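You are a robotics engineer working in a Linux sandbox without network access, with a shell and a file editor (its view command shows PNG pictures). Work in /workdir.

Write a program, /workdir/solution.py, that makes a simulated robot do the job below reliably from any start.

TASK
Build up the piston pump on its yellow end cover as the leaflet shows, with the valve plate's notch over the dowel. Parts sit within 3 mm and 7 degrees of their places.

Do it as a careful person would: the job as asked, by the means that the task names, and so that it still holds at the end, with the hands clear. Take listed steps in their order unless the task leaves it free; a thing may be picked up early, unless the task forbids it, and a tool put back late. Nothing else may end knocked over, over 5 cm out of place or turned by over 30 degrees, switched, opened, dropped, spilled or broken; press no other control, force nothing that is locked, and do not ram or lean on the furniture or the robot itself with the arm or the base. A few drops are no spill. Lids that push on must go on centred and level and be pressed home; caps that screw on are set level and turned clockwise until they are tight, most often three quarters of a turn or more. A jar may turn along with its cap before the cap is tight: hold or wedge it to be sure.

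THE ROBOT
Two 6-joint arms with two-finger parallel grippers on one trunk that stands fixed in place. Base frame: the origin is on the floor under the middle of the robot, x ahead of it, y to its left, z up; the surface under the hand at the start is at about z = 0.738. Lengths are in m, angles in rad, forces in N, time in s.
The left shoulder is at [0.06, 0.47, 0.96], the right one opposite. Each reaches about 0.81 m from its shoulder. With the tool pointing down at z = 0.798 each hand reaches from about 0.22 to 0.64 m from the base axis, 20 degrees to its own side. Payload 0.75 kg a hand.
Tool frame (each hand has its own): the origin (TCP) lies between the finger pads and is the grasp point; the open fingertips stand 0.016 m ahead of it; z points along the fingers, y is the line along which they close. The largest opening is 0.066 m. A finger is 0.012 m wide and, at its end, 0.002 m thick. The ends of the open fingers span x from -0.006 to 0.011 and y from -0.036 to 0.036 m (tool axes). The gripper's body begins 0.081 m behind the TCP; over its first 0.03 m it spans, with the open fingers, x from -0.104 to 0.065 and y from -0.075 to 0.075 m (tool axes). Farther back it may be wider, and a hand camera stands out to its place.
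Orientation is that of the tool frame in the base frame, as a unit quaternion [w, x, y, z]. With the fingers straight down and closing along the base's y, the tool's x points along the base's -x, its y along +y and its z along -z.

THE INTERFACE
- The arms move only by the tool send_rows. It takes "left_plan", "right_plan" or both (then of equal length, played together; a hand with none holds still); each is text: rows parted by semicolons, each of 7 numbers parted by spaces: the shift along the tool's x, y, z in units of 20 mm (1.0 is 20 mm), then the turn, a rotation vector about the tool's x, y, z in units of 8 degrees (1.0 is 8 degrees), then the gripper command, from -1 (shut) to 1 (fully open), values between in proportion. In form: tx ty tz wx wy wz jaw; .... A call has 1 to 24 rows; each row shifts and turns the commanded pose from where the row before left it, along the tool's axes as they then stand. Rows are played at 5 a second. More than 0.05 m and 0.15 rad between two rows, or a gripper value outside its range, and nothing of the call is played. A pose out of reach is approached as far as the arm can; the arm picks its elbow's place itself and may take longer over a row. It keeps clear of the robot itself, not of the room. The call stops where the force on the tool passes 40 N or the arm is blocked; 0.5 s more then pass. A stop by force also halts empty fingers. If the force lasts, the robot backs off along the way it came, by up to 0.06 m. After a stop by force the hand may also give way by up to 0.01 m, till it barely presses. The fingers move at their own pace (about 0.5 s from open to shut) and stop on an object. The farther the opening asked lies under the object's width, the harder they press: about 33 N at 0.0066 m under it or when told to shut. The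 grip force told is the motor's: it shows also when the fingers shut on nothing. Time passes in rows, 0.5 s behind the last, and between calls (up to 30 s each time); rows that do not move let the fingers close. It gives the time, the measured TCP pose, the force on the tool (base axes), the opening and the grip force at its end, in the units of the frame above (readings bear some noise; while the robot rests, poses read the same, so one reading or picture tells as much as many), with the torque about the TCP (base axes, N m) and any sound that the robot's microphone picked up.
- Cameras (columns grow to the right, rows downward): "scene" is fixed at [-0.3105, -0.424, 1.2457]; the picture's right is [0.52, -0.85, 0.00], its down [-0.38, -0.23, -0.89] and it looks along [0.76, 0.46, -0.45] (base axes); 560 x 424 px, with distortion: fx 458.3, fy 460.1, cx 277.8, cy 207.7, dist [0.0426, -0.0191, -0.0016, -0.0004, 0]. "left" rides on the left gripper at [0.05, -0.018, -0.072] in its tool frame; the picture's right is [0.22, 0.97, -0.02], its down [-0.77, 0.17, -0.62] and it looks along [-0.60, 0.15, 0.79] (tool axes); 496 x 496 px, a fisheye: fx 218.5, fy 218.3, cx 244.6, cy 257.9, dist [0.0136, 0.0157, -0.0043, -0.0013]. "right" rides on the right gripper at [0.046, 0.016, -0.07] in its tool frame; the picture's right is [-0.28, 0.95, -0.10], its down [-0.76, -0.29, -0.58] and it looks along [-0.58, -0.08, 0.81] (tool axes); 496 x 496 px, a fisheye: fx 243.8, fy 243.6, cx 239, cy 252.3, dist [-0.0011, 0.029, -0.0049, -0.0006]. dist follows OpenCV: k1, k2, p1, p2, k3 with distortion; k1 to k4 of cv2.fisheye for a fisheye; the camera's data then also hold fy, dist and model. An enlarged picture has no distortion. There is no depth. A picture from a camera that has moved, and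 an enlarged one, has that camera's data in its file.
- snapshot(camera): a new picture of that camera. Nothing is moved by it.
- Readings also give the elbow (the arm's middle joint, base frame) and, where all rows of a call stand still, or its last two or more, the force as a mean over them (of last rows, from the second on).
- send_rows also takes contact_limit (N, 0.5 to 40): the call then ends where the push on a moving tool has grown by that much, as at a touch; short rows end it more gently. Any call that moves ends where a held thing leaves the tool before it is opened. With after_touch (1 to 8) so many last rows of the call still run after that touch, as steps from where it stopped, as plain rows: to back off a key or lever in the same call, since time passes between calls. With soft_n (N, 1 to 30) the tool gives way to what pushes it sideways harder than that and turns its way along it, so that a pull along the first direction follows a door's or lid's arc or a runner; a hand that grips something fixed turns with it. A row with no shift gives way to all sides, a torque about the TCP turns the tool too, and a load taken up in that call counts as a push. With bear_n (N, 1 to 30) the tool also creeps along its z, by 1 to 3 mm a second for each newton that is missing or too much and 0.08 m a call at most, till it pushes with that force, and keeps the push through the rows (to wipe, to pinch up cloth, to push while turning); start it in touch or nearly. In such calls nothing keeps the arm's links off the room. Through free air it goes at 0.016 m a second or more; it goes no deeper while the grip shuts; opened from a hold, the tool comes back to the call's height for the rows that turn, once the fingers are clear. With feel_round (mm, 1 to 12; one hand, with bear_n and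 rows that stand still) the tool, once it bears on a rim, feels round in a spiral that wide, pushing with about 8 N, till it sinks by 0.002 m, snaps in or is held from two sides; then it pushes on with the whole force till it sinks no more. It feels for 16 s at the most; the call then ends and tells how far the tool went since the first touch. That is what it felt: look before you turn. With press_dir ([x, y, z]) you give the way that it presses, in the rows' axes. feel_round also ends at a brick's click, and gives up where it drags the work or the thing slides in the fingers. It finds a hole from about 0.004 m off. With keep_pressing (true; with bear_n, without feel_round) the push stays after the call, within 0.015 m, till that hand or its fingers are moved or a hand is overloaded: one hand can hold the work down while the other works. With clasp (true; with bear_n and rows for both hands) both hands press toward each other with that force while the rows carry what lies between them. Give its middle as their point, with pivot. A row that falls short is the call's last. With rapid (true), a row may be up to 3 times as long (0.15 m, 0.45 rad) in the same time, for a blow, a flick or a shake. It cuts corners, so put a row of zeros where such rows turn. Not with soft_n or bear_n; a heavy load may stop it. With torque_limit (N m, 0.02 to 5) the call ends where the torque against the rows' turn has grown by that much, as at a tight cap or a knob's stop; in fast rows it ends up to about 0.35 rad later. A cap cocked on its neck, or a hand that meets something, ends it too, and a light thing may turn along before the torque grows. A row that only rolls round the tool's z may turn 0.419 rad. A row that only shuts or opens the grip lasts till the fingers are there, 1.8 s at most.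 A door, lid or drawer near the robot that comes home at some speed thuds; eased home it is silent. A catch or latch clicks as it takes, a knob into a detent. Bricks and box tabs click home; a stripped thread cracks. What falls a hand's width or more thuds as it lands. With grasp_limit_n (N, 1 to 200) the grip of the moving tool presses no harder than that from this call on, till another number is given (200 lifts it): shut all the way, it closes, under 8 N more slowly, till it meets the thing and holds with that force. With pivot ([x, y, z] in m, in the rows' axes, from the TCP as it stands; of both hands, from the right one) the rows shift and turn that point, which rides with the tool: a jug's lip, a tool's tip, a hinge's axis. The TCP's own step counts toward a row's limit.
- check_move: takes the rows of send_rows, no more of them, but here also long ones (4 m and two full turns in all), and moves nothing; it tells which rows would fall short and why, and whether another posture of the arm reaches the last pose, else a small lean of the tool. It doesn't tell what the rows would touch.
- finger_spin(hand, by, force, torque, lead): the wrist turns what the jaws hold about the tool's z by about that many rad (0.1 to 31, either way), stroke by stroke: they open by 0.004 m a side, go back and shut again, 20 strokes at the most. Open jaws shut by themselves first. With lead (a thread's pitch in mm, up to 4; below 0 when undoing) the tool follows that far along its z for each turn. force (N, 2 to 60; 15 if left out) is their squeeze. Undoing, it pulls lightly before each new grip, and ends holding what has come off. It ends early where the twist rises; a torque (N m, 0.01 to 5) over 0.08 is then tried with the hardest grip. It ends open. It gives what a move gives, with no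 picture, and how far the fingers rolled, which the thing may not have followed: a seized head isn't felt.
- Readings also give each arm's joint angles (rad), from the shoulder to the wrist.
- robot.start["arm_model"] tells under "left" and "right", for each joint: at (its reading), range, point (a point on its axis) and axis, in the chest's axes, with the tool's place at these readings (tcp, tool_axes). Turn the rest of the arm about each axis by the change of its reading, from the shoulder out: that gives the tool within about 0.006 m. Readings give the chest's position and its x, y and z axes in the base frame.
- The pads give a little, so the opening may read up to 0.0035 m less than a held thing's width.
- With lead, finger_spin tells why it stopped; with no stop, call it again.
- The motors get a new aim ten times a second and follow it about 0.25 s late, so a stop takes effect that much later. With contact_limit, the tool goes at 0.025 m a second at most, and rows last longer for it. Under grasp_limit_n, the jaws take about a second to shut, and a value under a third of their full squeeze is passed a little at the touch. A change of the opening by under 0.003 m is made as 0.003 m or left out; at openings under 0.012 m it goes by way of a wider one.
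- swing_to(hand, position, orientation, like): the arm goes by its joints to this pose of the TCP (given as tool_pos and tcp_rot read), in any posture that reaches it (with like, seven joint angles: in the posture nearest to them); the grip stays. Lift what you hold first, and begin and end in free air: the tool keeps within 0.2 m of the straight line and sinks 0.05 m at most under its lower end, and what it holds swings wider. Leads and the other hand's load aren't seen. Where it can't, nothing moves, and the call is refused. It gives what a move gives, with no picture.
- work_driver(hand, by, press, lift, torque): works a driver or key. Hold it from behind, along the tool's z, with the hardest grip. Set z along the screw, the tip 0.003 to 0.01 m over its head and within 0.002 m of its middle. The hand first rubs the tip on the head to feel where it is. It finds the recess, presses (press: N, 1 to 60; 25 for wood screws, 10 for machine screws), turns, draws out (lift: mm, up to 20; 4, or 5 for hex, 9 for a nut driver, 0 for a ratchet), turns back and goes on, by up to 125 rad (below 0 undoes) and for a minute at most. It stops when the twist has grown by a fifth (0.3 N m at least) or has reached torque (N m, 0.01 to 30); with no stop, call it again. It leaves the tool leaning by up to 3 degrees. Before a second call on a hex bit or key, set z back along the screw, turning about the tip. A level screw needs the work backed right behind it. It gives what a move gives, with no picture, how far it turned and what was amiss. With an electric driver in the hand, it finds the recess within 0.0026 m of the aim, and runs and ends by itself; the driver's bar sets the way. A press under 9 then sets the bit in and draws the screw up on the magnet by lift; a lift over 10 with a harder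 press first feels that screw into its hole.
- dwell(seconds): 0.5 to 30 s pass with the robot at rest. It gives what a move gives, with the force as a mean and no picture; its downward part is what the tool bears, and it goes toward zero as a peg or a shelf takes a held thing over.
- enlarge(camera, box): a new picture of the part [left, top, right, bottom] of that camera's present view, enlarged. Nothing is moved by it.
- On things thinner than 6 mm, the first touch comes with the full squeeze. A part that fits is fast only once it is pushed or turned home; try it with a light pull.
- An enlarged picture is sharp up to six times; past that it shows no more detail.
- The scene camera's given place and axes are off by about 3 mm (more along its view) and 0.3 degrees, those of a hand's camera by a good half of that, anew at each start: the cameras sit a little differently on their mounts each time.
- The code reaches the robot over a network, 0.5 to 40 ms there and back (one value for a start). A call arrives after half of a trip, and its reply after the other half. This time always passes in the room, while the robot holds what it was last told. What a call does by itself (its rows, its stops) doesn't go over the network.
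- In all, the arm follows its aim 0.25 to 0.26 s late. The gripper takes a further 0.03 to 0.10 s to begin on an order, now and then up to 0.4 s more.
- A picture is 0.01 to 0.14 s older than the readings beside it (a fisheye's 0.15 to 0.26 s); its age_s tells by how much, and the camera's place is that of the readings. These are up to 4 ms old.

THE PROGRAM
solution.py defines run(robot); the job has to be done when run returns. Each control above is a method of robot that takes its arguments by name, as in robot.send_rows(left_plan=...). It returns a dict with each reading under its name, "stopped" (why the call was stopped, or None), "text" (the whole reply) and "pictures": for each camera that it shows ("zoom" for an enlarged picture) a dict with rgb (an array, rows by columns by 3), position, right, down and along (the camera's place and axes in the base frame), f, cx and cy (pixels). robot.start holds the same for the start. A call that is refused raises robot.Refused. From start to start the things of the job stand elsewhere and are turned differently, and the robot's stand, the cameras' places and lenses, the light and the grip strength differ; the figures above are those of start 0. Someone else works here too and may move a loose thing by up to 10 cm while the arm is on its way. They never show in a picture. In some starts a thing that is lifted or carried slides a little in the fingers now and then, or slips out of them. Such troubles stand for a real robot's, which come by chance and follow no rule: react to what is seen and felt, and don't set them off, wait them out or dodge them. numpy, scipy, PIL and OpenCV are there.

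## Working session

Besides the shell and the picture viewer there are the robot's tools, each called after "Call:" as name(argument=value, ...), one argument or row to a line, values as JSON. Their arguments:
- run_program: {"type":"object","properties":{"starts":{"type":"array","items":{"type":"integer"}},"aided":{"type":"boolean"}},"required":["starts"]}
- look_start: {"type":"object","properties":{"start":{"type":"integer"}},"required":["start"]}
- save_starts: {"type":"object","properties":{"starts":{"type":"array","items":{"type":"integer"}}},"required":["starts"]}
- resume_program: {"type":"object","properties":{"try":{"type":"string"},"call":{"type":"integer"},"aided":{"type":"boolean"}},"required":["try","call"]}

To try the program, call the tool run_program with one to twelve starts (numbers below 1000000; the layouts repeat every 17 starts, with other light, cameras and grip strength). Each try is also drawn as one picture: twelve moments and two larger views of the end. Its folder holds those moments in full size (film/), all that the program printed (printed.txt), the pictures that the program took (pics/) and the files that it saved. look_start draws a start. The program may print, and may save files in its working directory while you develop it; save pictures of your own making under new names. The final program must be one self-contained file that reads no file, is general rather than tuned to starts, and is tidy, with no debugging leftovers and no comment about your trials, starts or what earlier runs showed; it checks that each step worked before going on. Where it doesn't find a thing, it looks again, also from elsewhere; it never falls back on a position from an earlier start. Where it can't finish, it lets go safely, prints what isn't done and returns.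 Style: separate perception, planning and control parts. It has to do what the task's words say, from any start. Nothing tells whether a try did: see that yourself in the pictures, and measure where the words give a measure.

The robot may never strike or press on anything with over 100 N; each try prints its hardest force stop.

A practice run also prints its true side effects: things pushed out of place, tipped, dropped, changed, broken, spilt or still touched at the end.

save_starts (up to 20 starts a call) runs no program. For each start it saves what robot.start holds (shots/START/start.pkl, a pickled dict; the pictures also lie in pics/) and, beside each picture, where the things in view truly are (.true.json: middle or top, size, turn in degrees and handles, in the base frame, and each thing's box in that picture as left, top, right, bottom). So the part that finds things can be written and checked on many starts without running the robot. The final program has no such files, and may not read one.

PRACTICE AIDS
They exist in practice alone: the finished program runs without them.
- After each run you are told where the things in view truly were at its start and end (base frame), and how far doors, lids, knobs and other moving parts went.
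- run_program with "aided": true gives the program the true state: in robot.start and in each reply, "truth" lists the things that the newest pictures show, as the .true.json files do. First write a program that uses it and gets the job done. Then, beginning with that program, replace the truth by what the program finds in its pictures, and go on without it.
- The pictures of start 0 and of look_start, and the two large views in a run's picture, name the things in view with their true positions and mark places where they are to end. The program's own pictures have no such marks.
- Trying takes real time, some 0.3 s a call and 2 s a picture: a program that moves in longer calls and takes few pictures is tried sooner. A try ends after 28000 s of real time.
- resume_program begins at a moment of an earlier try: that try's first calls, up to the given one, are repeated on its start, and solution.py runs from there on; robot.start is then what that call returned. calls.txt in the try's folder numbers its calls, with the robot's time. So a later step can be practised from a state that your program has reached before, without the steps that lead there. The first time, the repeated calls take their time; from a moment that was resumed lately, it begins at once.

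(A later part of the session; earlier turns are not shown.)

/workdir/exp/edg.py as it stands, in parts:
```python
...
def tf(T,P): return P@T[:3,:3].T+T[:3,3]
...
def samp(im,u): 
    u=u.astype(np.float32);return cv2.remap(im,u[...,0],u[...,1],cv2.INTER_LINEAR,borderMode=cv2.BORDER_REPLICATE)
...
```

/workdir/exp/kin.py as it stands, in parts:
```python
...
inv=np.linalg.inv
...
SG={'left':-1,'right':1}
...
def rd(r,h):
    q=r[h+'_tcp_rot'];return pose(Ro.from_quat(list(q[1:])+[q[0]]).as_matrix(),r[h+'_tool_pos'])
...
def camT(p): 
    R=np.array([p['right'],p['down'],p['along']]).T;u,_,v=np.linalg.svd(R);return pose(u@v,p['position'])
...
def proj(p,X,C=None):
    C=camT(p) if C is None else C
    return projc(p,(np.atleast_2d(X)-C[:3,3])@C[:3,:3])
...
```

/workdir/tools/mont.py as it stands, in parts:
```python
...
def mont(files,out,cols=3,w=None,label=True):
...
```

```bash
cd /workdir && cat exp/edg.py && cat exp/ba.py && ls /tmp/*.pkl; cat tools/truth.py tools/mont.py
```

```text
import sys; sys.path[:0]=['/workdir/tools','/workdir/exp']
from kin import *
import cv2
from mont import mont
from scipy.optimize import least_squares
def E(x): return pose(Ro.from_rotvec(x[3:]).as_matrix(),x[:3])
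def L6(T): return np.r_[T[:3,3],Ro.from_matrix(T[:3,:3]).as_rotvec()]
def tf(T,P): return P@T[:3,:3].T+T[:3,3]
def circ(r,z=0,c=(0,0),n=None,a0=0,a1=2*np.pi):
    n=n or int(max(20,r*2.5));a=a0+(np.arange(n)+.5)*(a1-a0)/n
    return np.c_[c[0]+r*np.cos(a),c[1]+r*np.sin(a),z+0*a,-np.sin(a)*1e3,np.cos(a)*1e3,0*a]*1e-3
def seg(a,b,n=8):
    a,b=np.array(a,float),np.array(b,float);t=(np.arange(n)+.5)/n
    return np.c_[(a+t[:,None]*(b-a))*1e-3,np.tile((b-a)/np.linalg.norm(b-a),(n,1))]
def seven(r,z=0,ph=np.pi/2): return np.vstack([circ(r,z,(20*np.cos(a+ph),20*np.sin(a+ph))) for a in np.arange(7)*2*np.pi/7])
def fmask(p,T,w):
    m=np.zeros(p['rgb'].shape[:2],np.uint8)
    for s in(1,-1):
        prev=None
        for t in np.linspace(0,1,9):
            z=.02-.1*t;hx=.009+.026*t;P=np.array([[.002+a*hx,s*(w/2+b),z] for a in(-1,1) for b in(-.003,.005+.055*t)])
            u=proj(p,tf(T,P))
            if prev is not None: cv2.fillConvexPoly(m,cv2.convexHull(np.clip(np.vstack([u,prev]),-1e4,1e4).astype(np.int32)),1)
            prev=u
    if p.get('model')=='fisheye':
        y,x=np.mgrid[:496,:496];m[np.hypot(x-p['cx'],y-p['cy'])>p['f']*1.05]=1
    return m
def pn(p,C,M):
    u=proj(p,M[:,:3],C);d=proj(p,M[:,:3]+M[:,3:6]*1e-5,C)-u;d/=np.linalg.norm(d,axis=1,keepdims=True)+1e-15
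    return u,np.c_[d[:,1],-d[:,0]]
def samp(im,u): 
    u=u.astype(np.float32);return cv2.remap(im,u[...,0],u[...,1],cv2.INTER_LINEAR,borderMode=cv2.BORDER_REPLICATE)
def grads(p,s=.7):
    im=cv2.GaussianBlur(p['rgb'].astype(np.float32),(0,0),s)
    return cv2.Scharr(im,-1,1,0)/32,cv2.Scharr(im,-1,0,1)/32
def inside(m,u):
    i=np.round(u).astype(int);ok=(i[:,0]>2)&(i[:,1]>2)&(i[:,0]<m.shape[1]-3)&(i[:,1]<m.shape[0]-3)
    ok[ok]=m[i[ok,1],i[ok,0]]==0;return ok
def match(G,u,n,R,thr=3):
    t=np.arange(-R-.5,R+.51,.5);U=u[:,None]+t[None,:,None]*n[:,None]
    g=np.linalg.norm(samp(G[0],U)*n[:,None,:1]+samp(G[1],U)*n[:,None,1:],axis=2)
    pk=(g[:,1:-1]>=g[:,:-2])&(g[:,1:-1]>g[:,2:]);sc=pk*g[:,1:-1]*np.exp(-.5*(t[1:-1]/R)**2)
    k=sc.argmax(1)+1;i=np.arange(len(u));ok=sc.max(1)>thr
    U=u[:,None]+(t[k][:,None]+np.array([-1,0,1]))[:,:,None]*n[:,None]
    h=np.linalg.norm(samp(G[0],U)*n[:,None,:1]+samp(G[1],U)*n[:,None,1:],axis=2)
    d=np.clip(.5*(h[:,0]-h[:,2])/np.minimum(h[:,0]-2*h[:,1]+h[:,2],-1e-3),-1,1)
    return t[k]+d,ok,g[i,k]
def refine(p,C,M,m,Rs=(5,3,2,1.5),G=None,sig=(.01,.1)):
    G=G or grads(p)
    for R in Rs:
        u,n=pn(p,C,M);v=inside(m,u)
        if v.sum()<10: return C,None
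        d,ok,g=match(G,u[v],n[v],R);idx=np.where(v)[0][ok];n=n[idx];y=u[idx]+n*d[ok,None];P=M[idx,:3]
        f=lambda x:np.r_[((proj(p,P,C@E(x))-y)*n).sum(1),x[:3]/sig[0]*.1,x[3:]/sig[1]*.1]
        o=least_squares(f,np.zeros(6),loss='cauchy',f_scale=R/5,x_scale=[.001]*3+[.01]*3,max_nfev=20);C=C@E(o.x)
    r=o.fun[:-6]
    return C,dict(idx=idx,y=y,n=n,r=r,nv=v.sum(),H=o.jac.T@o.jac)
def coarse(p,C,M,m,piv,rng=8,st=.8):
    gx,gy=grads(p,1.);mag=np.sqrt((gx*gx+gy*gy).sum(2));w=(1-m)/(mag*mag+36)
    F=cv2.GaussianBlur(np.dstack([(gx*gx-gy*gy).sum(2)*w,2*(gx*gy).sum(2)*w]).astype(np.float32),(0,0),1.2)
    u,n=pn(p,C,M);v=inside(m*0,u);M=M[v][::2];u=u[v][::2];n=n[v][::2];n2=np.c_[n[:,0]**2-n[:,1]**2,2*n[:,0]*n[:,1]]
    W=lambda w:pose(np.eye(3),piv)@E(np.r_[0,0,0,w])@pose(np.eye(3),-piv)@C
    J=np.stack([(proj(p,M[:,:3],W(e*1e-3))-u)/1e-3 for e in np.eye(3)])
    a=np.radians(np.arange(-rng,rng+.1,st));H=np.stack(np.meshgrid(a,a,a),-1).reshape(-1,3)
    sc=(samp(F,u+np.tensordot(H,J,1))*n2).sum((1,2));return W(H[sc.argmax()])
def draw(p,C,M,s=1):
    im=cv2.resize(p['rgb'],None,fx=s,fy=s,interpolation=cv2.INTER_CUBIC).copy()
    for u in (proj(p,M[:,:3],C)+.5)*s-.5:
        if abs(u).max()<3000: cv2.circle(im,(int(round(u[0]*16)),int(round(u[1]*16))),10,(255,0,255),-1,cv2.LINE_AA,4)
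    return im
MOD={'valve plate':np.vstack([circ(28.8),circ(13.3)]),'retainer plate':np.vstack([circ(28.9),circ(10.3),seven(6.3)]),'thrust plate':np.vstack([circ(28.5),circ(9.7)]),
 'cylinder barrel':np.vstack([circ(28.5),circ(8.6),seven(6.6)]),'barrel spring':circ(11,-1.5),'ball guide':circ(8.2),'pump piston':circ(7.05),'drive shaft':circ(5.5),
 'pump end cover':np.vstack([circ(41,-6)]+[circ(4.2,-6,(44*a,44*b)) for a in(1,-1) for b in(1,-1)])}
def things(L):
    out=[]
    for e in L:
        r=e[1] if e[0]=='start' else e[2] if e[0]=='snap' else {}
        for t in r.get('truth',[]):
            if not any(o['name']==t['name'] and np.linalg.norm(np.subtract(o['centre'],t['centre']))<.003 for o in out): out.append(t)
    return out
def tpose(t): return pose(Rz(np.radians(t['yaw'])),[*t['centre'][:2],t['foot_top_z'][1]])
def tm(T,M): return np.c_[tf(T,M[:,:3]),M[:,3:6]@T[:3,:3].T]
def rays(p,u):
    u=np.asarray(u,float).reshape(-1,1,2)+.5;K=np.array([[p['f'],0,p['cx']],[0,p.get('fy',p['f']),p['cy']],[0,0,1.]])
    if p.get('model')=='fisheye':
        x=(u[:,0]-K[:2,2])/np.diag(K)[:2];r=np.linalg.norm(x,axis=1)+1e-9;t=np.linspace(0,1.7,500);k=p['dist'];t2=t*t
        a=np.interp(r,t*(1+t2*(k[0]+t2*(k[1]+t2*(k[2]+t2*k[3])))),t);return np.c_[x*(np.sin(a)/r)[:,None],np.cos(a)]
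    x=cv2.undistortPoints(u,K,np.array(p.get('dist',[0.]*5),float))[:,0];d=np.c_[x,np.ones(len(x))];return d/np.linalg.norm(d,axis=1,keepdims=True)
def fmask(p,T,w):
    H,W=p['rgb'].shape[:2];y,x=np.mgrid[1.5:H:4,1.5:W:4];K=inv(T)@camT(p);dc=rays(p,np.c_[x.ravel(),y.ravel()]);d=dc@K[:3,:3].T;e=K[:3,3]
    m=dc[:,2]<np.cos(1.05)
    for s in(1,-1):
        A=np.array([[0,-s,0],[0,0,1],[0,s,.5],[1,0,.2],[-1,0,.2]]);b=np.array([-w/2+.003,.02,w/2+.005+.01,.011+.004,.007+.004])
        den=d@A.T;t=(b-A@e)/den;m|=np.maximum(np.where(den<0,t,0).max(1),0)<np.where(den>0,t,9).min(1)
    return cv2.resize(m.reshape(x.shape).astype(np.uint8),(W,H),interpolation=cv2.INTER_NEAREST)
from edg import *
import scipy.sparse as sp
np.set_printoptions(precision=2)
D=pickle.load(open('/tmp/D.pkl','rb'))
# curve: radius, z, pitch, count, phase
CV={'valve plate':[[28.6,0,0,1],[13.4,0,0,1]],'retainer plate':[[28.8,0,0,1],[10.3,0,0,1],[6.3,0,20,7]],'thrust plate':[[28.3,0,0,1],[9.6,0,0,1]],
 'cylinder barrel':[[28.3,0,0,1],[8.9,0,0,1],[6.6,0,19.7,7]],'barrel spring':[[11,-1.5,0,1]],'ball guide':[[8.1,0,0,1]],'pump piston':[[7.05,0,0,1]],'drive shaft':[[5.5,0,0,1]],
 'pump end cover':[[41,-6,0,1],[4.2,-6,62.2,4]]}
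off={};g=[]
for n in CV:
    for j,c in enumerate(CV[n]): off[n,j]=len(g);g+=c[:3]
g=np.array(g,float);g0=g.copy();NG=len(g)
def model(th,O):
    Ms=[];Dg=[];ix=[]
    for k,t in enumerate(th):
        n=t['name'];T=pose(Rz(np.radians(t['yaw'])+O[k,3]),tpose(t)[:3,3]+O[k,:3])
        for j,c in enumerate(CV[n]):
            r,z,pt=g[off[n,j]:off[n,j]+3]
            for a in np.arange(c[3])*2*np.pi/c[3]+(np.pi/4 if c[3]==4 else np.pi/2):
                M=tm(T,circ(r,z,(pt*np.cos(a),pt*np.sin(a)),n=int(max(20,c[0]*2.5))));Ms.append(M);N=len(M)
                Dg.append(np.stack([np.cross(M[:,3:],[0,0,1]),np.tile([0,0,1.],(N,1)),np.tile(T[:3,:3]@[np.cos(a),np.sin(a),0]*(c[3]>1),(N,1)),np.cross([0,0,1],M[:,:3]-T[:3,3])*1e3],1)*1e-3);ix.append(np.tile([off[n,j],k],(N,1)))
    return np.vstack(Ms),np.vstack(Dg),np.vstack(ix)
O={s:np.zeros((len(D[s][0]),4)) for s in D}
V=[(s,o) for s in D for o in D[s][1] if o['n']!='jaw']
for s,o in V:
    T=rd(o['r'],o['h']);o['m']=[fmask(p,T,.066) if p else None for p in(o['p'],o['z'])]
oo={};N=NG
for s in D: oo[s]=N;N+=O[s].size
NV=N;N+=6*len(V)
for R in(3,2.5,2,1.5,1.2,1):
    H=np.zeros((N,N));b=np.zeros(N);MM={s:model(D[s][0],O[s]) for s in D};tot=[]
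    for vi,(s,o) in enumerate(V):
        M,Dg,ix=MM[s];C=o['C'];o['H']=np.zeros((6,6))
        for p,m,w0,RR in((o['p'],o['m'][0],1/.6,R),(o['z'],o['m'][1],1/.6,R*R*1.5)):
            if not p: continue
            u,n=pn(p,C,M);v=np.where(inside(m,u)&(tf(inv(C),M[:,:3])[:,2]>.02))[0]
            if len(v)<5: continue
            d,ok,gg=match(grads(p),u[v],n[v],RR,5);v=v[ok];d=d[ok];P=M[v,:3]
            A=np.stack([((proj(p,P+e*1e-6,C)-u[v])*n[v]).sum(1)*1e6 for e in np.eye(3)],1)
            Jg=np.einsum('nkj,nj->nk',Dg[v],A);Ac=A@C[:3,:3];Jv=-np.c_[Ac,np.cross(tf(inv(C),P),Ac)]
            vals=np.c_[Jg[:,:3],A,Jg[:,3],Jv];cols=np.c_[ix[v,:1]+np.arange(3),oo[s]+4*ix[v,1:]+np.arange(4),np.tile(NV+6*vi+np.arange(6),(len(v),1))]
            w=w0/np.sqrt(1+(d/(RR/3))**2);J=sp.csr_matrix(((vals*w[:,None]).ravel(),(np.repeat(np.arange(len(v)),13),cols.ravel())),shape=(len(v),N))
            H+=(J.T@J).toarray();b+=J.T@(d*w);tot+=list(abs(d));o['H']+=(Jv.T*w*w)@Jv
    pr=np.r_[np.tile([1/.5,1/.05,1/.5],NG//3),np.tile([1/4e-4,1/4e-4,1/3e-4,1/.006],(NV-NG)//4),np.tile([300]*3+[60]*3,len(V))]**2
    for j in(0,1): pr[off['pump end cover',j]+1]=.2
    cur=np.r_[g-g0,np.concatenate([O[s].ravel() for s in D]),np.zeros(6*len(V))]
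    x=np.linalg.solve(H+np.diag(pr),b-pr*cur);g+=x[:NG]
    for s in D: O[s]+=x[oo[s]:oo[s]+O[s].size].reshape(-1,4)
    for vi,(s,o) in enumerate(V): o['C']=o['C']@E(x[NV+6*vi:NV+6*vi+6])
    print(R,len(tot),np.median(tot))
for k,i in off.items(): print(k,g[i:i+3])
pickle.dump([(s,o['h'],o['r'],camT(o['p']),o['C'],o['H']) for s,o in V],open('/tmp/V.pkl','wb'));pickle.dump((D,O),open('/tmp/D2.pkl','wb'))
/tmp/D.pkl
/tmp/D2.pkl
/tmp/V.pkl
import json,pickle,numpy as np
def truth(s):
    out=[]
    for c in ('scene','left','right'):
        for t in json.load(open(f'/workdir/shots/{s}/pics/000_{c}.true.json'))['things']:
            if not any(o['name']==t['name'] and o.get('centre')==t.get('centre') for o in out): out.append(t)
    return out
if __name__=='__main__':
  for s in range(20):
    T=truth(s); d=pickle.load(open(f'/workdir/shots/{s}/start.pkl','rb'))
    p=d['pictures']['scene']
    print(s,'cam',p['position'],p['along'],p['f'],'L',d['left_tool_pos'],'R',d['right_tool_pos'],len(T))
    print('   ','; '.join(f"{t['name'].split()[-1] if 'plate' not in t['name'] else t['name'].split()[0]} {t['centre'][0]:.2f},{t['centre'][1]:.2f},{t['foot_top_z'][0]:.3f}"+(f" y{t['yaw']:.0f}" if t['name'] in('valve plate','pump end cover','parts board') else '')+(f" T{t['tilt']}" if t['tilt'] else '') for t in T if 'piston' not in t['name']))
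import sys
from PIL import Image, ImageDraw
def mont(files,out,cols=3,w=None,label=True):
    ims=[Image.open(f).convert('RGB') if isinstance(f,str) else Image.fromarray(f) for f in files]
    if w: ims=[i.resize((w,int(i.height*w/i.width)),Image.LANCZOS) for i in ims]
    W=max(i.width for i in ims);H=max(i.height for i in ims)
    rows=(len(ims)+cols-1)//cols
    m=Image.new('RGB',(W*min(cols,len(ims)),H*rows))
    for k,i in enumerate(ims):
        m.paste(i,((k%cols)*W,(k//cols)*H))
        if label and isinstance(files[k],str):
            ImageDraw.Draw(m).text(((k%cols)*W+3,(k//cols)*H+3),files[k][-34:],fill=(255,255,0))
    m.save(out)
if __name__=='__main__':
    mont(sys.argv[4:],sys.argv[1],int(sys.argv[2]),int(sys.argv[3]) or None)
```

View /workdir/start0/pics/000_scene.png

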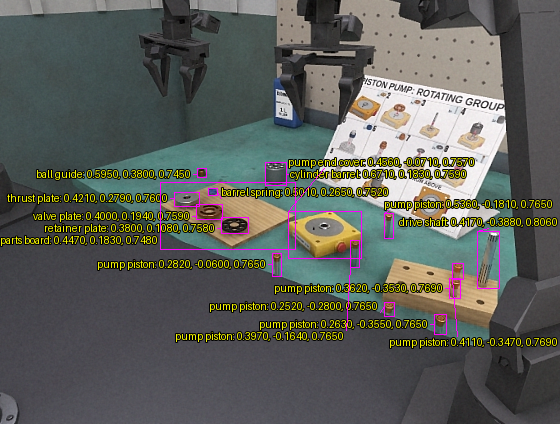

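```bash
cd /workdir && ls v src exp runs && cat exp/em.py && cat exp/e1.py && python3 tools/truth.py
```

```text
exp:
ba.py
e1.py
e2.py
e3.py
edg.py
em.py
em2.py
errfit.py
fr.py
fr2.py
fr3.py
init.py
kin.py

runs:
002_start0
003_start0
004_start0
004_start13
004_start4
005_start0
005_start4
006_start4
007_start13

src:

v:
a.png
from edg import *
np.set_printoptions(precision=1,formatter={'float':lambda v:'%5.2f'%v})
V=pickle.load(open('/tmp/V.pkl','rb'))
def true(h,q,x,g):
    dq=x[:6]+x[12:18]*g+x[18:24]*np.tanh(g/.03)+x[24:30]*np.sin(q)+x[30:36]*np.cos(q)
    T=fk(h,q+dq);P,A,R,t=frames(h,q);T[:3,3]+=R[1]@x[42:45]+R[2]@x[45:48]
    return E(x[36:42])@T@E(x[6:12])
for name,on in(('off',[]),('comp',[2]),('comp+bl',[2,3]),('comp+harm',[2,4,5]),('comp+base+len',[2,6,7]),('all',[2,3,4,5,6,7])):
  print(name)
  for s in(0,4,13):
    for h in SG:
        W=[]
        for s_,h_,r,C0,C,H in V:
            if (s_,h_)==(s,h):
                T=rd(r,h);q=ik(h,T);S=inv(H+np.eye(6))*3+np.diag([2e-4]*3+[1e-3]*3)**2;W.append((q,inv(T)@C0,C,np.linalg.cholesky(inv(S)).T,grav(h,q)))
        sd=np.full(48,1e-8);sd[:12]=[.1]*6+[.003]*3+[.004]*3
        for k in on: sd[6*k:6*k+6]=.05 if k<6 else .005
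        res=lambda x:np.array([L6(inv(C)@true(h,q,x,g)@K) for q,K,C,L,g in W])
        o=least_squares(lambda y:np.r_[np.concatenate([w[3]@e for w,e in zip(W,res(y*sd))]),y],np.zeros(48),loss='soft_l1',max_nfev=25);x=o.x*sd
        e=np.median(abs(res(x)),0);print(' ',s,h[0],'%.0f'%o.cost,len(W),e[:3]*1e3,np.degrees(e[3:]),np.degrees(x[:6]),*([np.degrees(x[13:18]),x[6:9]*1e3,np.degrees(x[9:12])] if name=='comp' else []))
LIM=np.array([[-3.05,3.05],[-1.8,1.22],[.3,3.1],[-3.05,3.05],[.1,2.19],[-3.0,3.0]])
def ok(q): return q is not None and np.all(q>LIM[:,0]) and np.all(q<LIM[:,1])
def run(robot):
    log=[('start',robot.start)];t0=time.time()
    try: body(robot,log)
    finally: pickle.dump(log,open('log.pkl','wb')); print('real',t0,time.time()-t0)
def body(robot,log):
    tr=robot.start['truth']
    if isinstance(tr,dict): print(tr.keys()); tr=tr['things']
    A={h:Arm(robot,h,log) for h in SG}
    def szoom(X,r):
        p=robot.start['pictures']['scene'];u=proj(p,X)[0]
        try: z=robot.enlarge(camera='scene',box=[int(v) for v in np.clip([u[0]-r*4/3,u[1]-r,u[0]+r*4/3,u[1]+r],0,[559,423,559,423])]);log.append(('zoom','scene',z,None,None))
        except robot.Refused as e: print(e)
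    def park(h):
        s=SG[h];A[h].go(pose(tool(s*.9,.5),[.42,-s*.42,1.05]))
    for h in SG: park(h)
    log.append(('snap','scene',robot.snapshot(camera='scene'),None))
    for t in tr:
        if 'board' not in t['name'] and 'block' not in t['name'] and 'piston' not in t['name']: szoom(t['centre'],36)
    for h,names in(('left',['cover','valve','retainer','thrust','cylinder','spring','guide']),('right',['cover','shaft','pump piston'])):
        a=A[h];s=SG[h]
        for n in names:
            for t in [t for t in tr if n in t['name']][:3]:
                c=np.array(t['centre']);c[2]=t['foot_top_z'][1];az0=np.arctan2(c[1]+s*.47,c[0]-.06)
                for daz,lean,dz in((.4,.6,.16),(.35,.62,.05),(1.0,.1,.05),(.5,.75,.16)):
                    if n=='pump piston' and dz<.1: dz=.1
                    for k in range(12):
                        T=pose(tool(az0+s*max(.3,daz-.06*k),lean+.05*k),c+[0,0,dz]);q=ik(h,T)
                        if ok(q):break
                    else: print('no',n,daz);continue
                    a.goq(q);p=a.snap();u=proj(p,c)[0];d=np.linalg.norm(c-p['position'])
                    r=min(150,p['f']*(min(t['size'][0],.09)/2/d+.13))
                    if dz<.15: a.zoom([u[0]-r,u[1]-r,u[0]+r,u[1]+r]);log[-1]+=(n,)
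        park(h)
        for j in(0,-.55,-1,1):
            a.jaw=j;a.play([],4);p=a.snap();u=proj(p,rd(a.last,h)[:3,3])[0];r=45+30*(j+1);a.zoom([u[0]-r,u[1]-r,u[0]+r,u[1]+r]);log[-1]+=('jaw',)
0 cam [-0.3105 -0.424   1.2457] [ 0.7637  0.4644 -0.4484] 458.3 L [0.3569, 0.2183, 1.0366] R [0.3357, -0.1056, 1.0454] 16
    valve 0.40,0.19,0.755 y22; barrel 0.67,0.18,0.737; spring 0.50,0.27,0.746; guide 0.59,0.38,0.737; retainer 0.38,0.11,0.755; shaft 0.42,-0.39,0.741; thrust 0.42,0.28,0.755; board 0.45,0.18,0.737 y-104; cover 0.46,-0.07,0.737 y-120
1 cam [ 0.1894 -1.0549  1.7267] [ 0.1546  0.6952 -0.702 ] 578.2 L [0.3371, 0.1051, 1.0357] R [0.3238, -0.1399, 1.0132] 16
    valve 0.35,0.17,0.765 y-117; barrel 0.40,0.40,0.747; spring 0.32,-0.13,0.747; guide 0.54,0.05,0.747; retainer 0.36,0.08,0.765; shaft 0.49,-0.40,0.751; thrust 0.35,0.25,0.765; cover 0.45,-0.09,0.747 y-130; board 0.40,0.17,0.747 y-86
2 cam [0.2574 0.6167 1.5309] [ 0.1558 -0.6553 -0.7392] 459.6 L [0.2761, 0.0871, 1.0502] R [0.3187, -0.1511, 1.0554] 16
    valve 0.36,0.29,0.760 y90; barrel 0.43,0.32,0.751; spring 0.60,0.11,0.742; guide 0.37,-0.06,0.742; retainer 0.38,0.11,0.760; shaft 0.51,-0.37,0.746; thrust 0.37,0.20,0.760; cover 0.49,-0.07,0.742 y-140; board 0.42,0.21,0.742 y-84
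3 cam [-0.1054  0.6756  1.8907] [ 0.3564 -0.4817 -0.8006] 566.8 L [0.3567, 0.287, 1.0829] R [0.2792, -0.0709, 1.0481] 16
    valve 0.41,0.21,0.763 y133; barrel 0.53,0.19,0.754; spring 0.34,0.10,0.745; guide 0.56,0.34,0.754; retainer 0.42,0.30,0.763; shaft 0.45,-0.31,0.749; thrust 0.44,0.39,0.763; cover 0.45,0.01,0.745 y-74; board 0.47,0.29,0.745 y-99
4 cam [ 0.2723 -0.3319  1.8047] [ 0.1486  0.3229 -0.9347] 389.3 L [0.3609, 0.2107, 1.0448] R [0.3858, -0.1569, 0.9643] 16
    valve 0.40,0.12,0.763 y-147; barrel 0.52,0.12,0.754; spring 0.49,0.43,0.745; guide 0.61,0.33,0.745; retainer 0.40,0.20,0.763; shaft 0.48,-0.34,0.749; thrust 0.40,0.29,0.763; cover 0.48,-0.02,0.745 y-73
5 cam [ 0.2063 -1.025   1.6277] [ 0.1491  0.7635 -0.6284] 566.8 L [0.3904, 0.291, 1.0587] R [0.3318, -0.118, 1.0402] 16
    valve 0.33,0.17,0.753 y-170; barrel 0.34,-0.09,0.735; spring 0.57,0.18,0.735; guide 0.39,0.39,0.744; retainer 0.32,0.26,0.753; shaft 0.53,-0.33,0.739; thrust 0.32,0.35,0.753; board 0.37,0.27,0.735 y-87; cover 0.48,-0.01,0.735 y-80
6 cam [ 0.3045 -0.7798  1.5368] [ 0.0538  0.7302 -0.6811] 482.6 L [0.3214, 0.1483, 1.0278] R [0.3421, -0.0815, 1.004] 16
    valve 0.33,0.15,0.766 y-123; barrel 0.52,0.41,0.748; spring 0.46,0.13,0.757; guide 0.54,0.19,0.748; retainer 0.32,0.23,0.766; shaft 0.52,-0.30,0.752; thrust 0.30,0.32,0.766; cover 0.47,-0.01,0.748 y-60; board 0.36,0.24,0.748 y-79
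7 cam [0.4316 0.6373 1.509 ] [-0.0485 -0.6819 -0.7298] 454.2 L [0.3411, 0.0935, 1.0317] R [0.3579, -0.215, 1.0532] 16
    valve 0.44,0.08,0.760 y96; barrel 0.58,0.10,0.751; spring 0.34,-0.06,0.742; guide 0.32,0.17,0.742; retainer 0.43,0.17,0.760; shaft 0.51,-0.39,0.746; thrust 0.42,0.26,0.760; board 0.48,0.18,0.742 y-83
8 cam [ 0.6335 -1.1204  1.8979] [-0.098   0.663  -0.7422] 566.6 L [0.3226, 0.1457, 1.0625] R [0.3146, -0.7273, 0.9906] 16
    valve 0.32,0.07,0.754 y165; barrel 0.29,0.35,0.736; spring 0.34,0.13,0.745; guide 0.58,0.20,0.736; retainer 0.28,0.15,0.754; shaft 0.71,-0.26,0.740; thrust 0.25,0.23,0.754; board 0.33,0.17,0.736 y-66; cover 0.56,-0.03,0.736 y-58
9 cam [ 0.2552 -0.3461  1.8488] [ 0.1686  0.2689 -0.9483] 426.9 L [0.326, 0.1363, 1.0377] R [0.3616, -0.2076, 1.0027] 16
    valve 0.44,0.14,0.756 y166; barrel 0.63,0.24,0.738; spring 0.34,0.17,0.738; guide 0.51,0.11,0.747; retainer 0.45,0.23,0.756; shaft 0.38,-0.37,0.742; thrust 0.47,0.32,0.756; cover 0.47,-0.04,0.738 y-105
10 cam [ 0.3008 -0.8314  1.4728] [ 0.057   0.7359 -0.6747] 476.8 L [0.3702, 0.193, 0.9879] R [0.3237, -0.141, 1.0488] 16
    valve 0.42,0.12,0.758 y-126; barrel 0.51,0.17,0.749; spring 0.26,0.12,0.740; guide 0.48,0.32,0.749; retainer 0.39,0.20,0.758; shaft 0.48,-0.36,0.744; thrust 0.37,0.28,0.758; board 0.44,0.21,0.740 y-73; cover 0.47,-0.06,0.740 y-72
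11 cam [ 0.0065 -0.6802  1.9642] [ 0.2793  0.5017 -0.8187] 572.4 L [0.3361, 0.1093, 1.0277] R [0.3176, -0.1548, 1.0356] 16
    valve 0.35,0.12,0.761 y-170; barrel 0.58,0.13,0.743; spring 0.55,0.22,0.743; guide 0.32,0.02,0.743; retainer 0.34,0.21,0.761; shaft 0.40,-0.29,0.747; thrust 0.32,0.30,0.761; board 0.39,0.22,0.743 y-81
12 cam [ 0.0641 -0.8805  2.248 ] [ 0.2061  0.5318 -0.8214] 578.2 L [0.379, 0.1744, 0.9785] R [0.3352, -0.1082, 1.0005] 16
    valve 0.49,0.34,0.756 y134; barrel 0.35,-0.02,0.738; spring 0.58,0.14,0.747; guide 0.35,0.23,0.738; retainer 0.52,0.17,0.756; shaft 0.51,-0.37,0.742; thrust 0.51,0.26,0.756; board 0.55,0.26,0.738 y-82; cover 0.50,-0.01,0.738 y-91
13 cam [0.4261 0.9052 1.2082] [-0.1295 -0.9015 -0.4129] 518.8 L [0.26, 0.1288, 1.0803] R [0.277, -0.0783, 1.0524] 16
    valve 0.36,0.21,0.757 y-28; barrel 0.31,0.04,0.739; spring 0.60,0.12,0.739; guide 0.40,0.12,0.739; retainer 0.37,0.30,0.757; shaft 0.38,-0.29,0.743; thrust 0.38,0.39,0.757; cover 0.44,0.02,0.739 y-100
14 cam [-0.1682  0.4427  1.4076] [ 0.5826 -0.5505 -0.5979] 485.0 L [0.3972, 0.2273, 1.016] R [0.3365, -0.1044, 1.0408] 16
    valve 0.35,0.10,0.761 y105; barrel 0.33,-0.11,0.743; spring 0.41,0.13,0.752; guide 0.59,0.28,0.743; retainer 0.36,0.19,0.761; shaft 0.49,-0.35,0.747; thrust 0.36,0.28,0.761; board 0.41,0.18,0.743 y-93; cover 0.48,-0.04,0.743 y-85
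15 cam [-0.2885  0.3293  1.3719] [ 0.7192 -0.4118 -0.5596] 483.4 L [0.3766, 0.1801, 1.0035] R [0.3222, -0.1442, 1.0478] 16
    valve 0.34,0.04,0.749 y-37; barrel 0.56,0.06,0.731; spring 0.32,0.32,0.731; guide 0.53,0.29,0.731; retainer 0.33,0.12,0.749; shaft 0.57,-0.39,0.735; thrust 0.31,0.21,0.749; board 0.37,0.13,0.731 y-78; cover 0.50,-0.08,0.731 y-66
16 cam [ 0.2727 -0.7392  1.4673] [ 0.196   0.6722 -0.7139] 466.3 L [0.2818, 0.0668, 1.053] R [0.3097, -0.1706, 1.0772] 16
    valve 0.42,0.18,0.754 y169; barrel 0.52,0.30,0.745; spring 0.69,0.20,0.736; guide 0.42,-0.00,0.736; retainer 0.44,0.09,0.754; shaft 0.61,-0.35,0.740; thrust 0.41,0.26,0.754; board 0.47,0.18,0.736 y-79; cover 0.54,-0.05,0.736 y-76
17 cam [0.3737 1.2107 1.3424] [ 0.0416 -0.9206 -0.3882] 583.9 L [0.3211, 0.1487, 1.0094] R [0.3312, -0.1198, 1.0216] 16
    valve 0.40,0.19,0.761 y22; barrel 0.67,0.18,0.743; spring 0.50,0.27,0.752; guide 0.59,0.38,0.743; retainer 0.38,0.11,0.761; shaft 0.42,-0.39,0.747; thrust 0.42,0.28,0.761; board 0.45,0.18,0.743 y-104; cover 0.46,-0.07,0.743 y-121
18 cam [-0.2304  0.4161  1.545 ] [ 0.5796 -0.4459 -0.6821] 533.2 L [0.3167, 0.1577, 1.0522] R [0.3756, -0.1796, 0.9898] 16
    valve 0.35,0.17,0.752 y-117; barrel 0.40,0.40,0.734; spring 0.32,-0.13,0.734; guide 0.54,0.05,0.734; retainer 0.36,0.08,0.752; shaft 0.49,-0.40,0.738; thrust 0.35,0.25,0.752; cover 0.45,-0.09,0.734 y-130
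19 cam [0.2886 0.6255 1.5278] [ 0.1102 -0.6645 -0.7391] 441.8 L [0.2633, 0.1216, 1.08] R [0.3071, -0.1748, 1.059] 16
    valve 0.36,0.29,0.760 y90; barrel 0.43,0.32,0.751; spring 0.60,0.11,0.742; guide 0.37,-0.06,0.742; retainer 0.38,0.11,0.760; shaft 0.51,-0.37,0.746; thrust 0.37,0.20,0.760; cover 0.49,-0.07,0.742 y-140
```

```bash
cd /workdir && cat > /tmp/a.py <<'E'
import sys; sys.path[:0]=['/workdir/tools','/workdir/exp']
import pickle
from mont import mont
L=pickle.load(open('runs/004_start0/log.pkl','rb'))
Z=[e[2]['pictures']['zoom']['rgb'] for e in L if e[0]=='zoom' and e[1]!='scene']
print(len(Z))
mont([Z[i] for i in (0,1,2,4,6,8,10,12,14,15,20,22)],'v/a.png',4,400)
S=[e[2]['pictures'][e[1]]['rgb'] for e in L if e[0]=='snap' and e[1]!='scene']
mont([S[i] for i in (0,4,20,28,32,40)],'v/b.png',3,496)
E
python3 /tmp/a.py
```

```text
32
```

View /workdir/v/a.png

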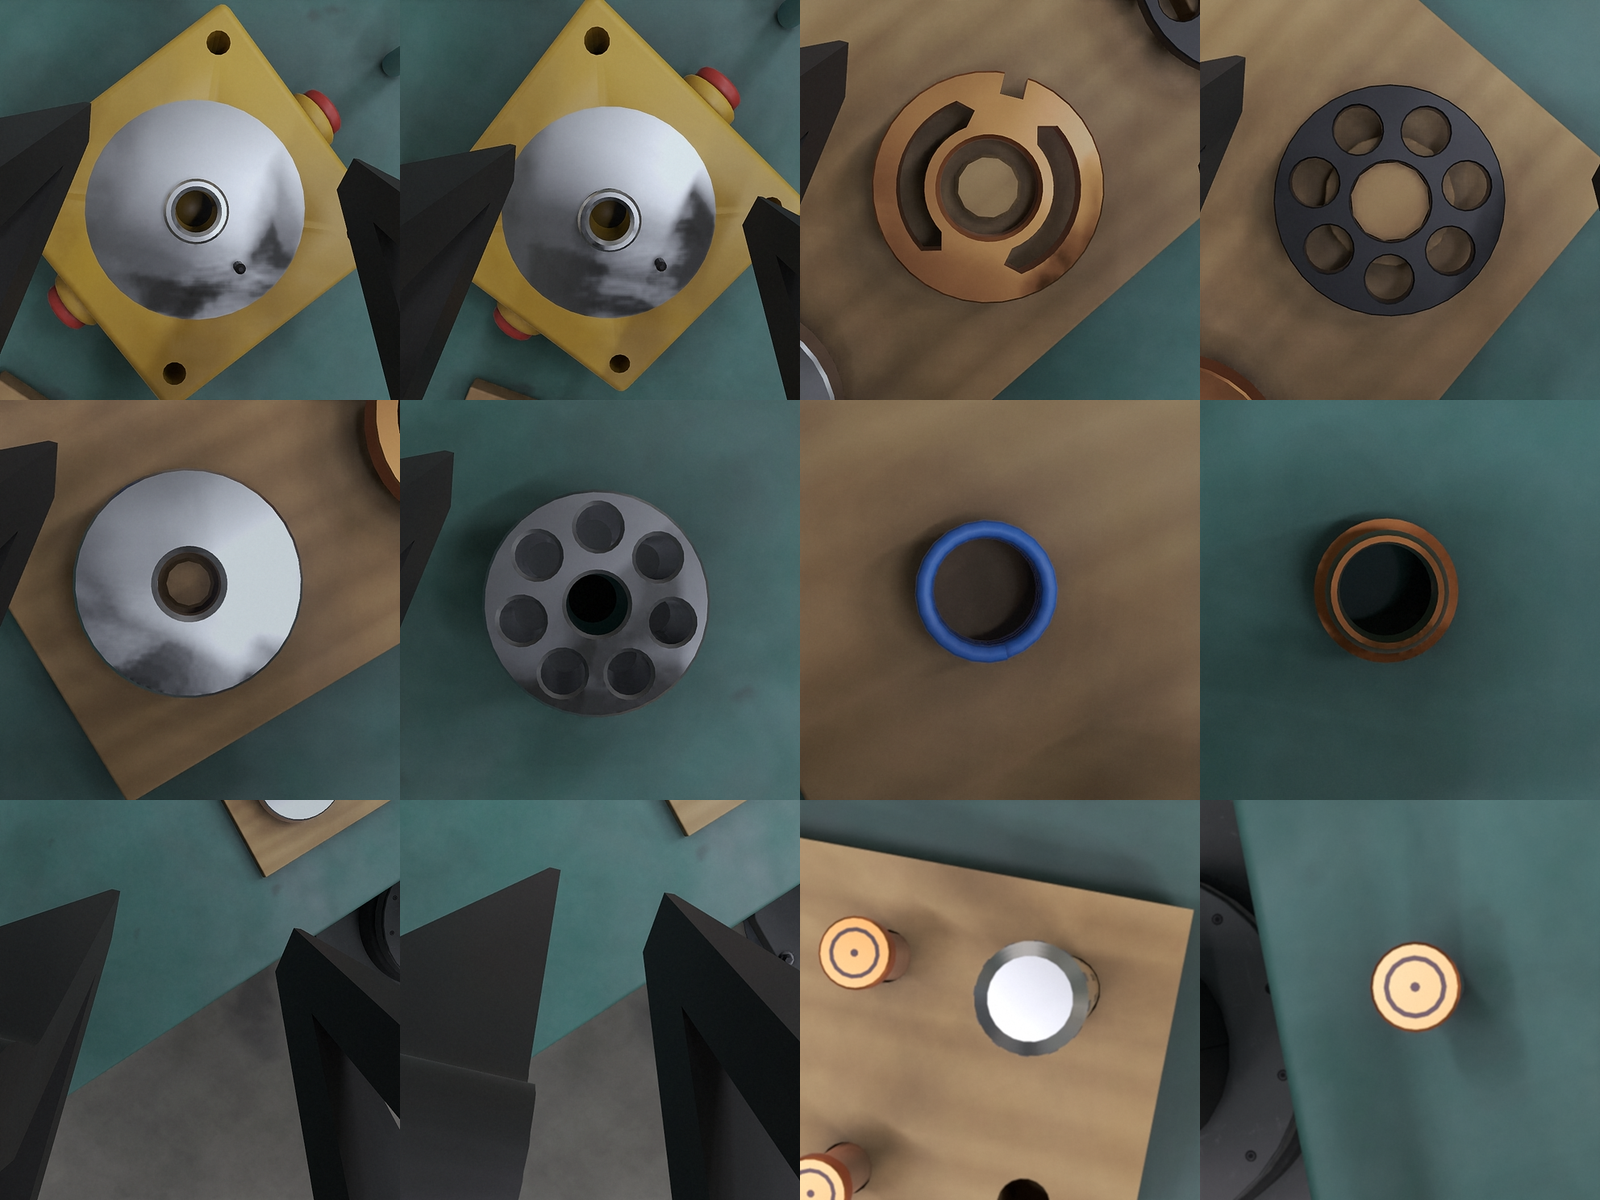

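View /workdir/v/b.png

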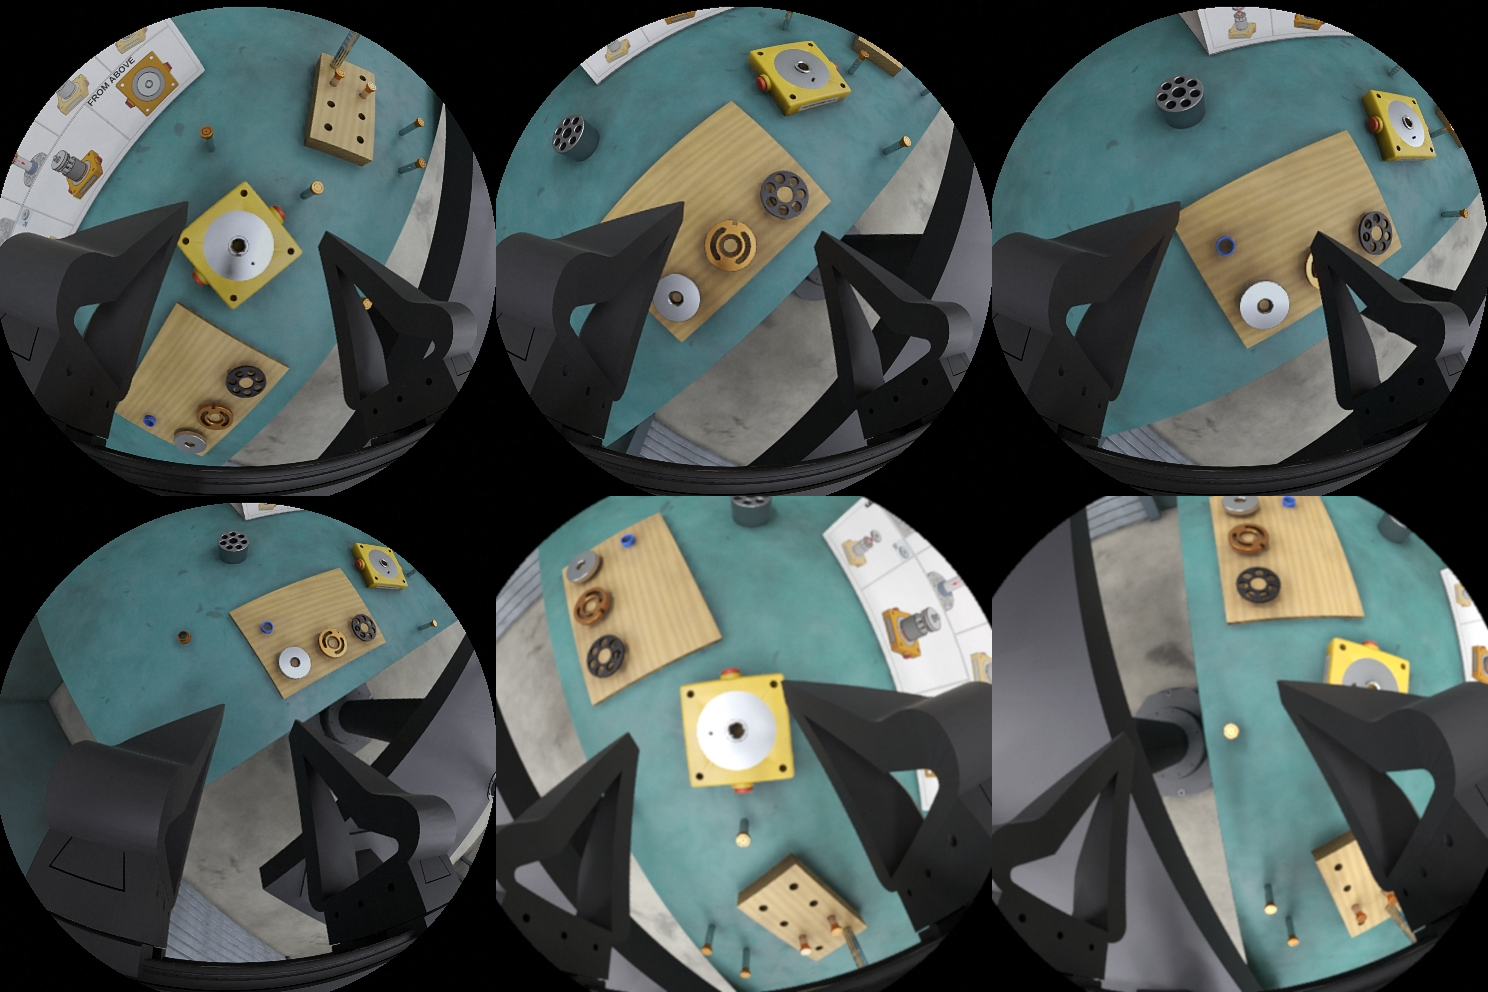

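```bash
cd /workdir && cat > /tmp/a.py <<'E'
import sys; sys.path[:0]=['/workdir/tools','/workdir/exp']
from edg import *
ims=[]
for s in (0,4,13):
    L=pickle.load(open(f'runs/004_start{s}/log.pkl','rb'))
    for h in SG:
        e=[e for e in L if e[0]=='zoom' and e[1]==h and e[-1]=='jaw'][0]
        p=e[2]['pictures']['zoom'];T=rd(e[3],h);w=e[3][h+'_width']
        # rectify on plane z=16: columns y -25..25, rows x 20..-20
        y,x=np.meshgrid(np.arange(-25,25,.1),np.arange(20,-15,-.1))
        P=np.c_[x.ravel(),y.ravel(),16+0*x.ravel()]*1e-3
        im=samp(p['rgb'],proj(p,tf(T,P)).reshape(*x.shape,2));im=(255*(im/255.)**.6).astype(np.uint8)
        for g in(-10,-5,0,5,10): cv2.line(im,(0,200-10*g),(499,200-10*g),(255,0,0) if g else (255,255,0),1)
        for g in(-1,1): cv2.line(im,(int(250+g*w*5000),0),(int(250+g*w*5000),349),(0,0,255),1)
        ims.append(im);print(s,h,w,(inv(T)@camT(p))[:3,3])
mont(ims,'v/a.png',3)
E
python3 /tmp/a.py; cat exp/e3.py | head -60
```

```text
0 left 0.0331 [ 0.0516 -0.0183 -0.0726]
0 right 0.0331 [ 0.0464  0.0162 -0.07  ]
4 left 0.033 [ 0.0521 -0.0176 -0.069 ]
4 right 0.033 [ 0.0561  0.0096 -0.072 ]
13 left 0.033 [ 0.0558 -0.0093 -0.0744]
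13 right 0.033 [ 0.0488  0.0106 -0.0715]
def run(robot):
    log=[('start',robot.start)]
    try: body(robot,log)
    finally: pickle.dump(log,open('log.pkl','wb'))
def body(robot,log):
    p=robot.start['pictures']['scene'];h='left';a=Arm(robot,h,log)
    o=Arm(robot,'right',log);o.go(pose(tool(.3,.5),[.35,-.62,1.05]))
    def szoom(X,r):
        u=proj(p,X)[0];r=r*p['f']/np.linalg.norm(X-p['position'])
        z=robot.enlarge(camera='scene',box=[int(v) for v in np.clip([u[0]-r*4/3,u[1]-r,u[0]+r*4/3,u[1]+r],0,[559,423,559,423])]);log.append(('zoom','scene',z,a.last,X))
    P=np.array([.45,.22,.88]);v=P-p['position'];az=np.arctan2(v[1],v[0]);el=np.arctan2(-v[2],np.hypot(*v[:2]))
    for roll in(np.pi,np.pi/2):
        T=pose(tool(az,-el)@Rz(roll),P);print(ik(h,T));a.go(T,4);T=rd(a.last,h)
        szoom(T[:3,3]-T[:3,2]*.09,.14);szoom(T[:3,3]-T[:3,2]*.02,.05)
    a.go(pose(tool(np.pi,0),[.35,.3,1.05]))
    for t in robot.start['truth']:
        if any(k in t['name'] for k in('pump piston','guide','spring','cover','shaft')): szoom(np.array(t['centre']),max(.03,t['size'][2]*.55));log[-1]+=(t,)
```

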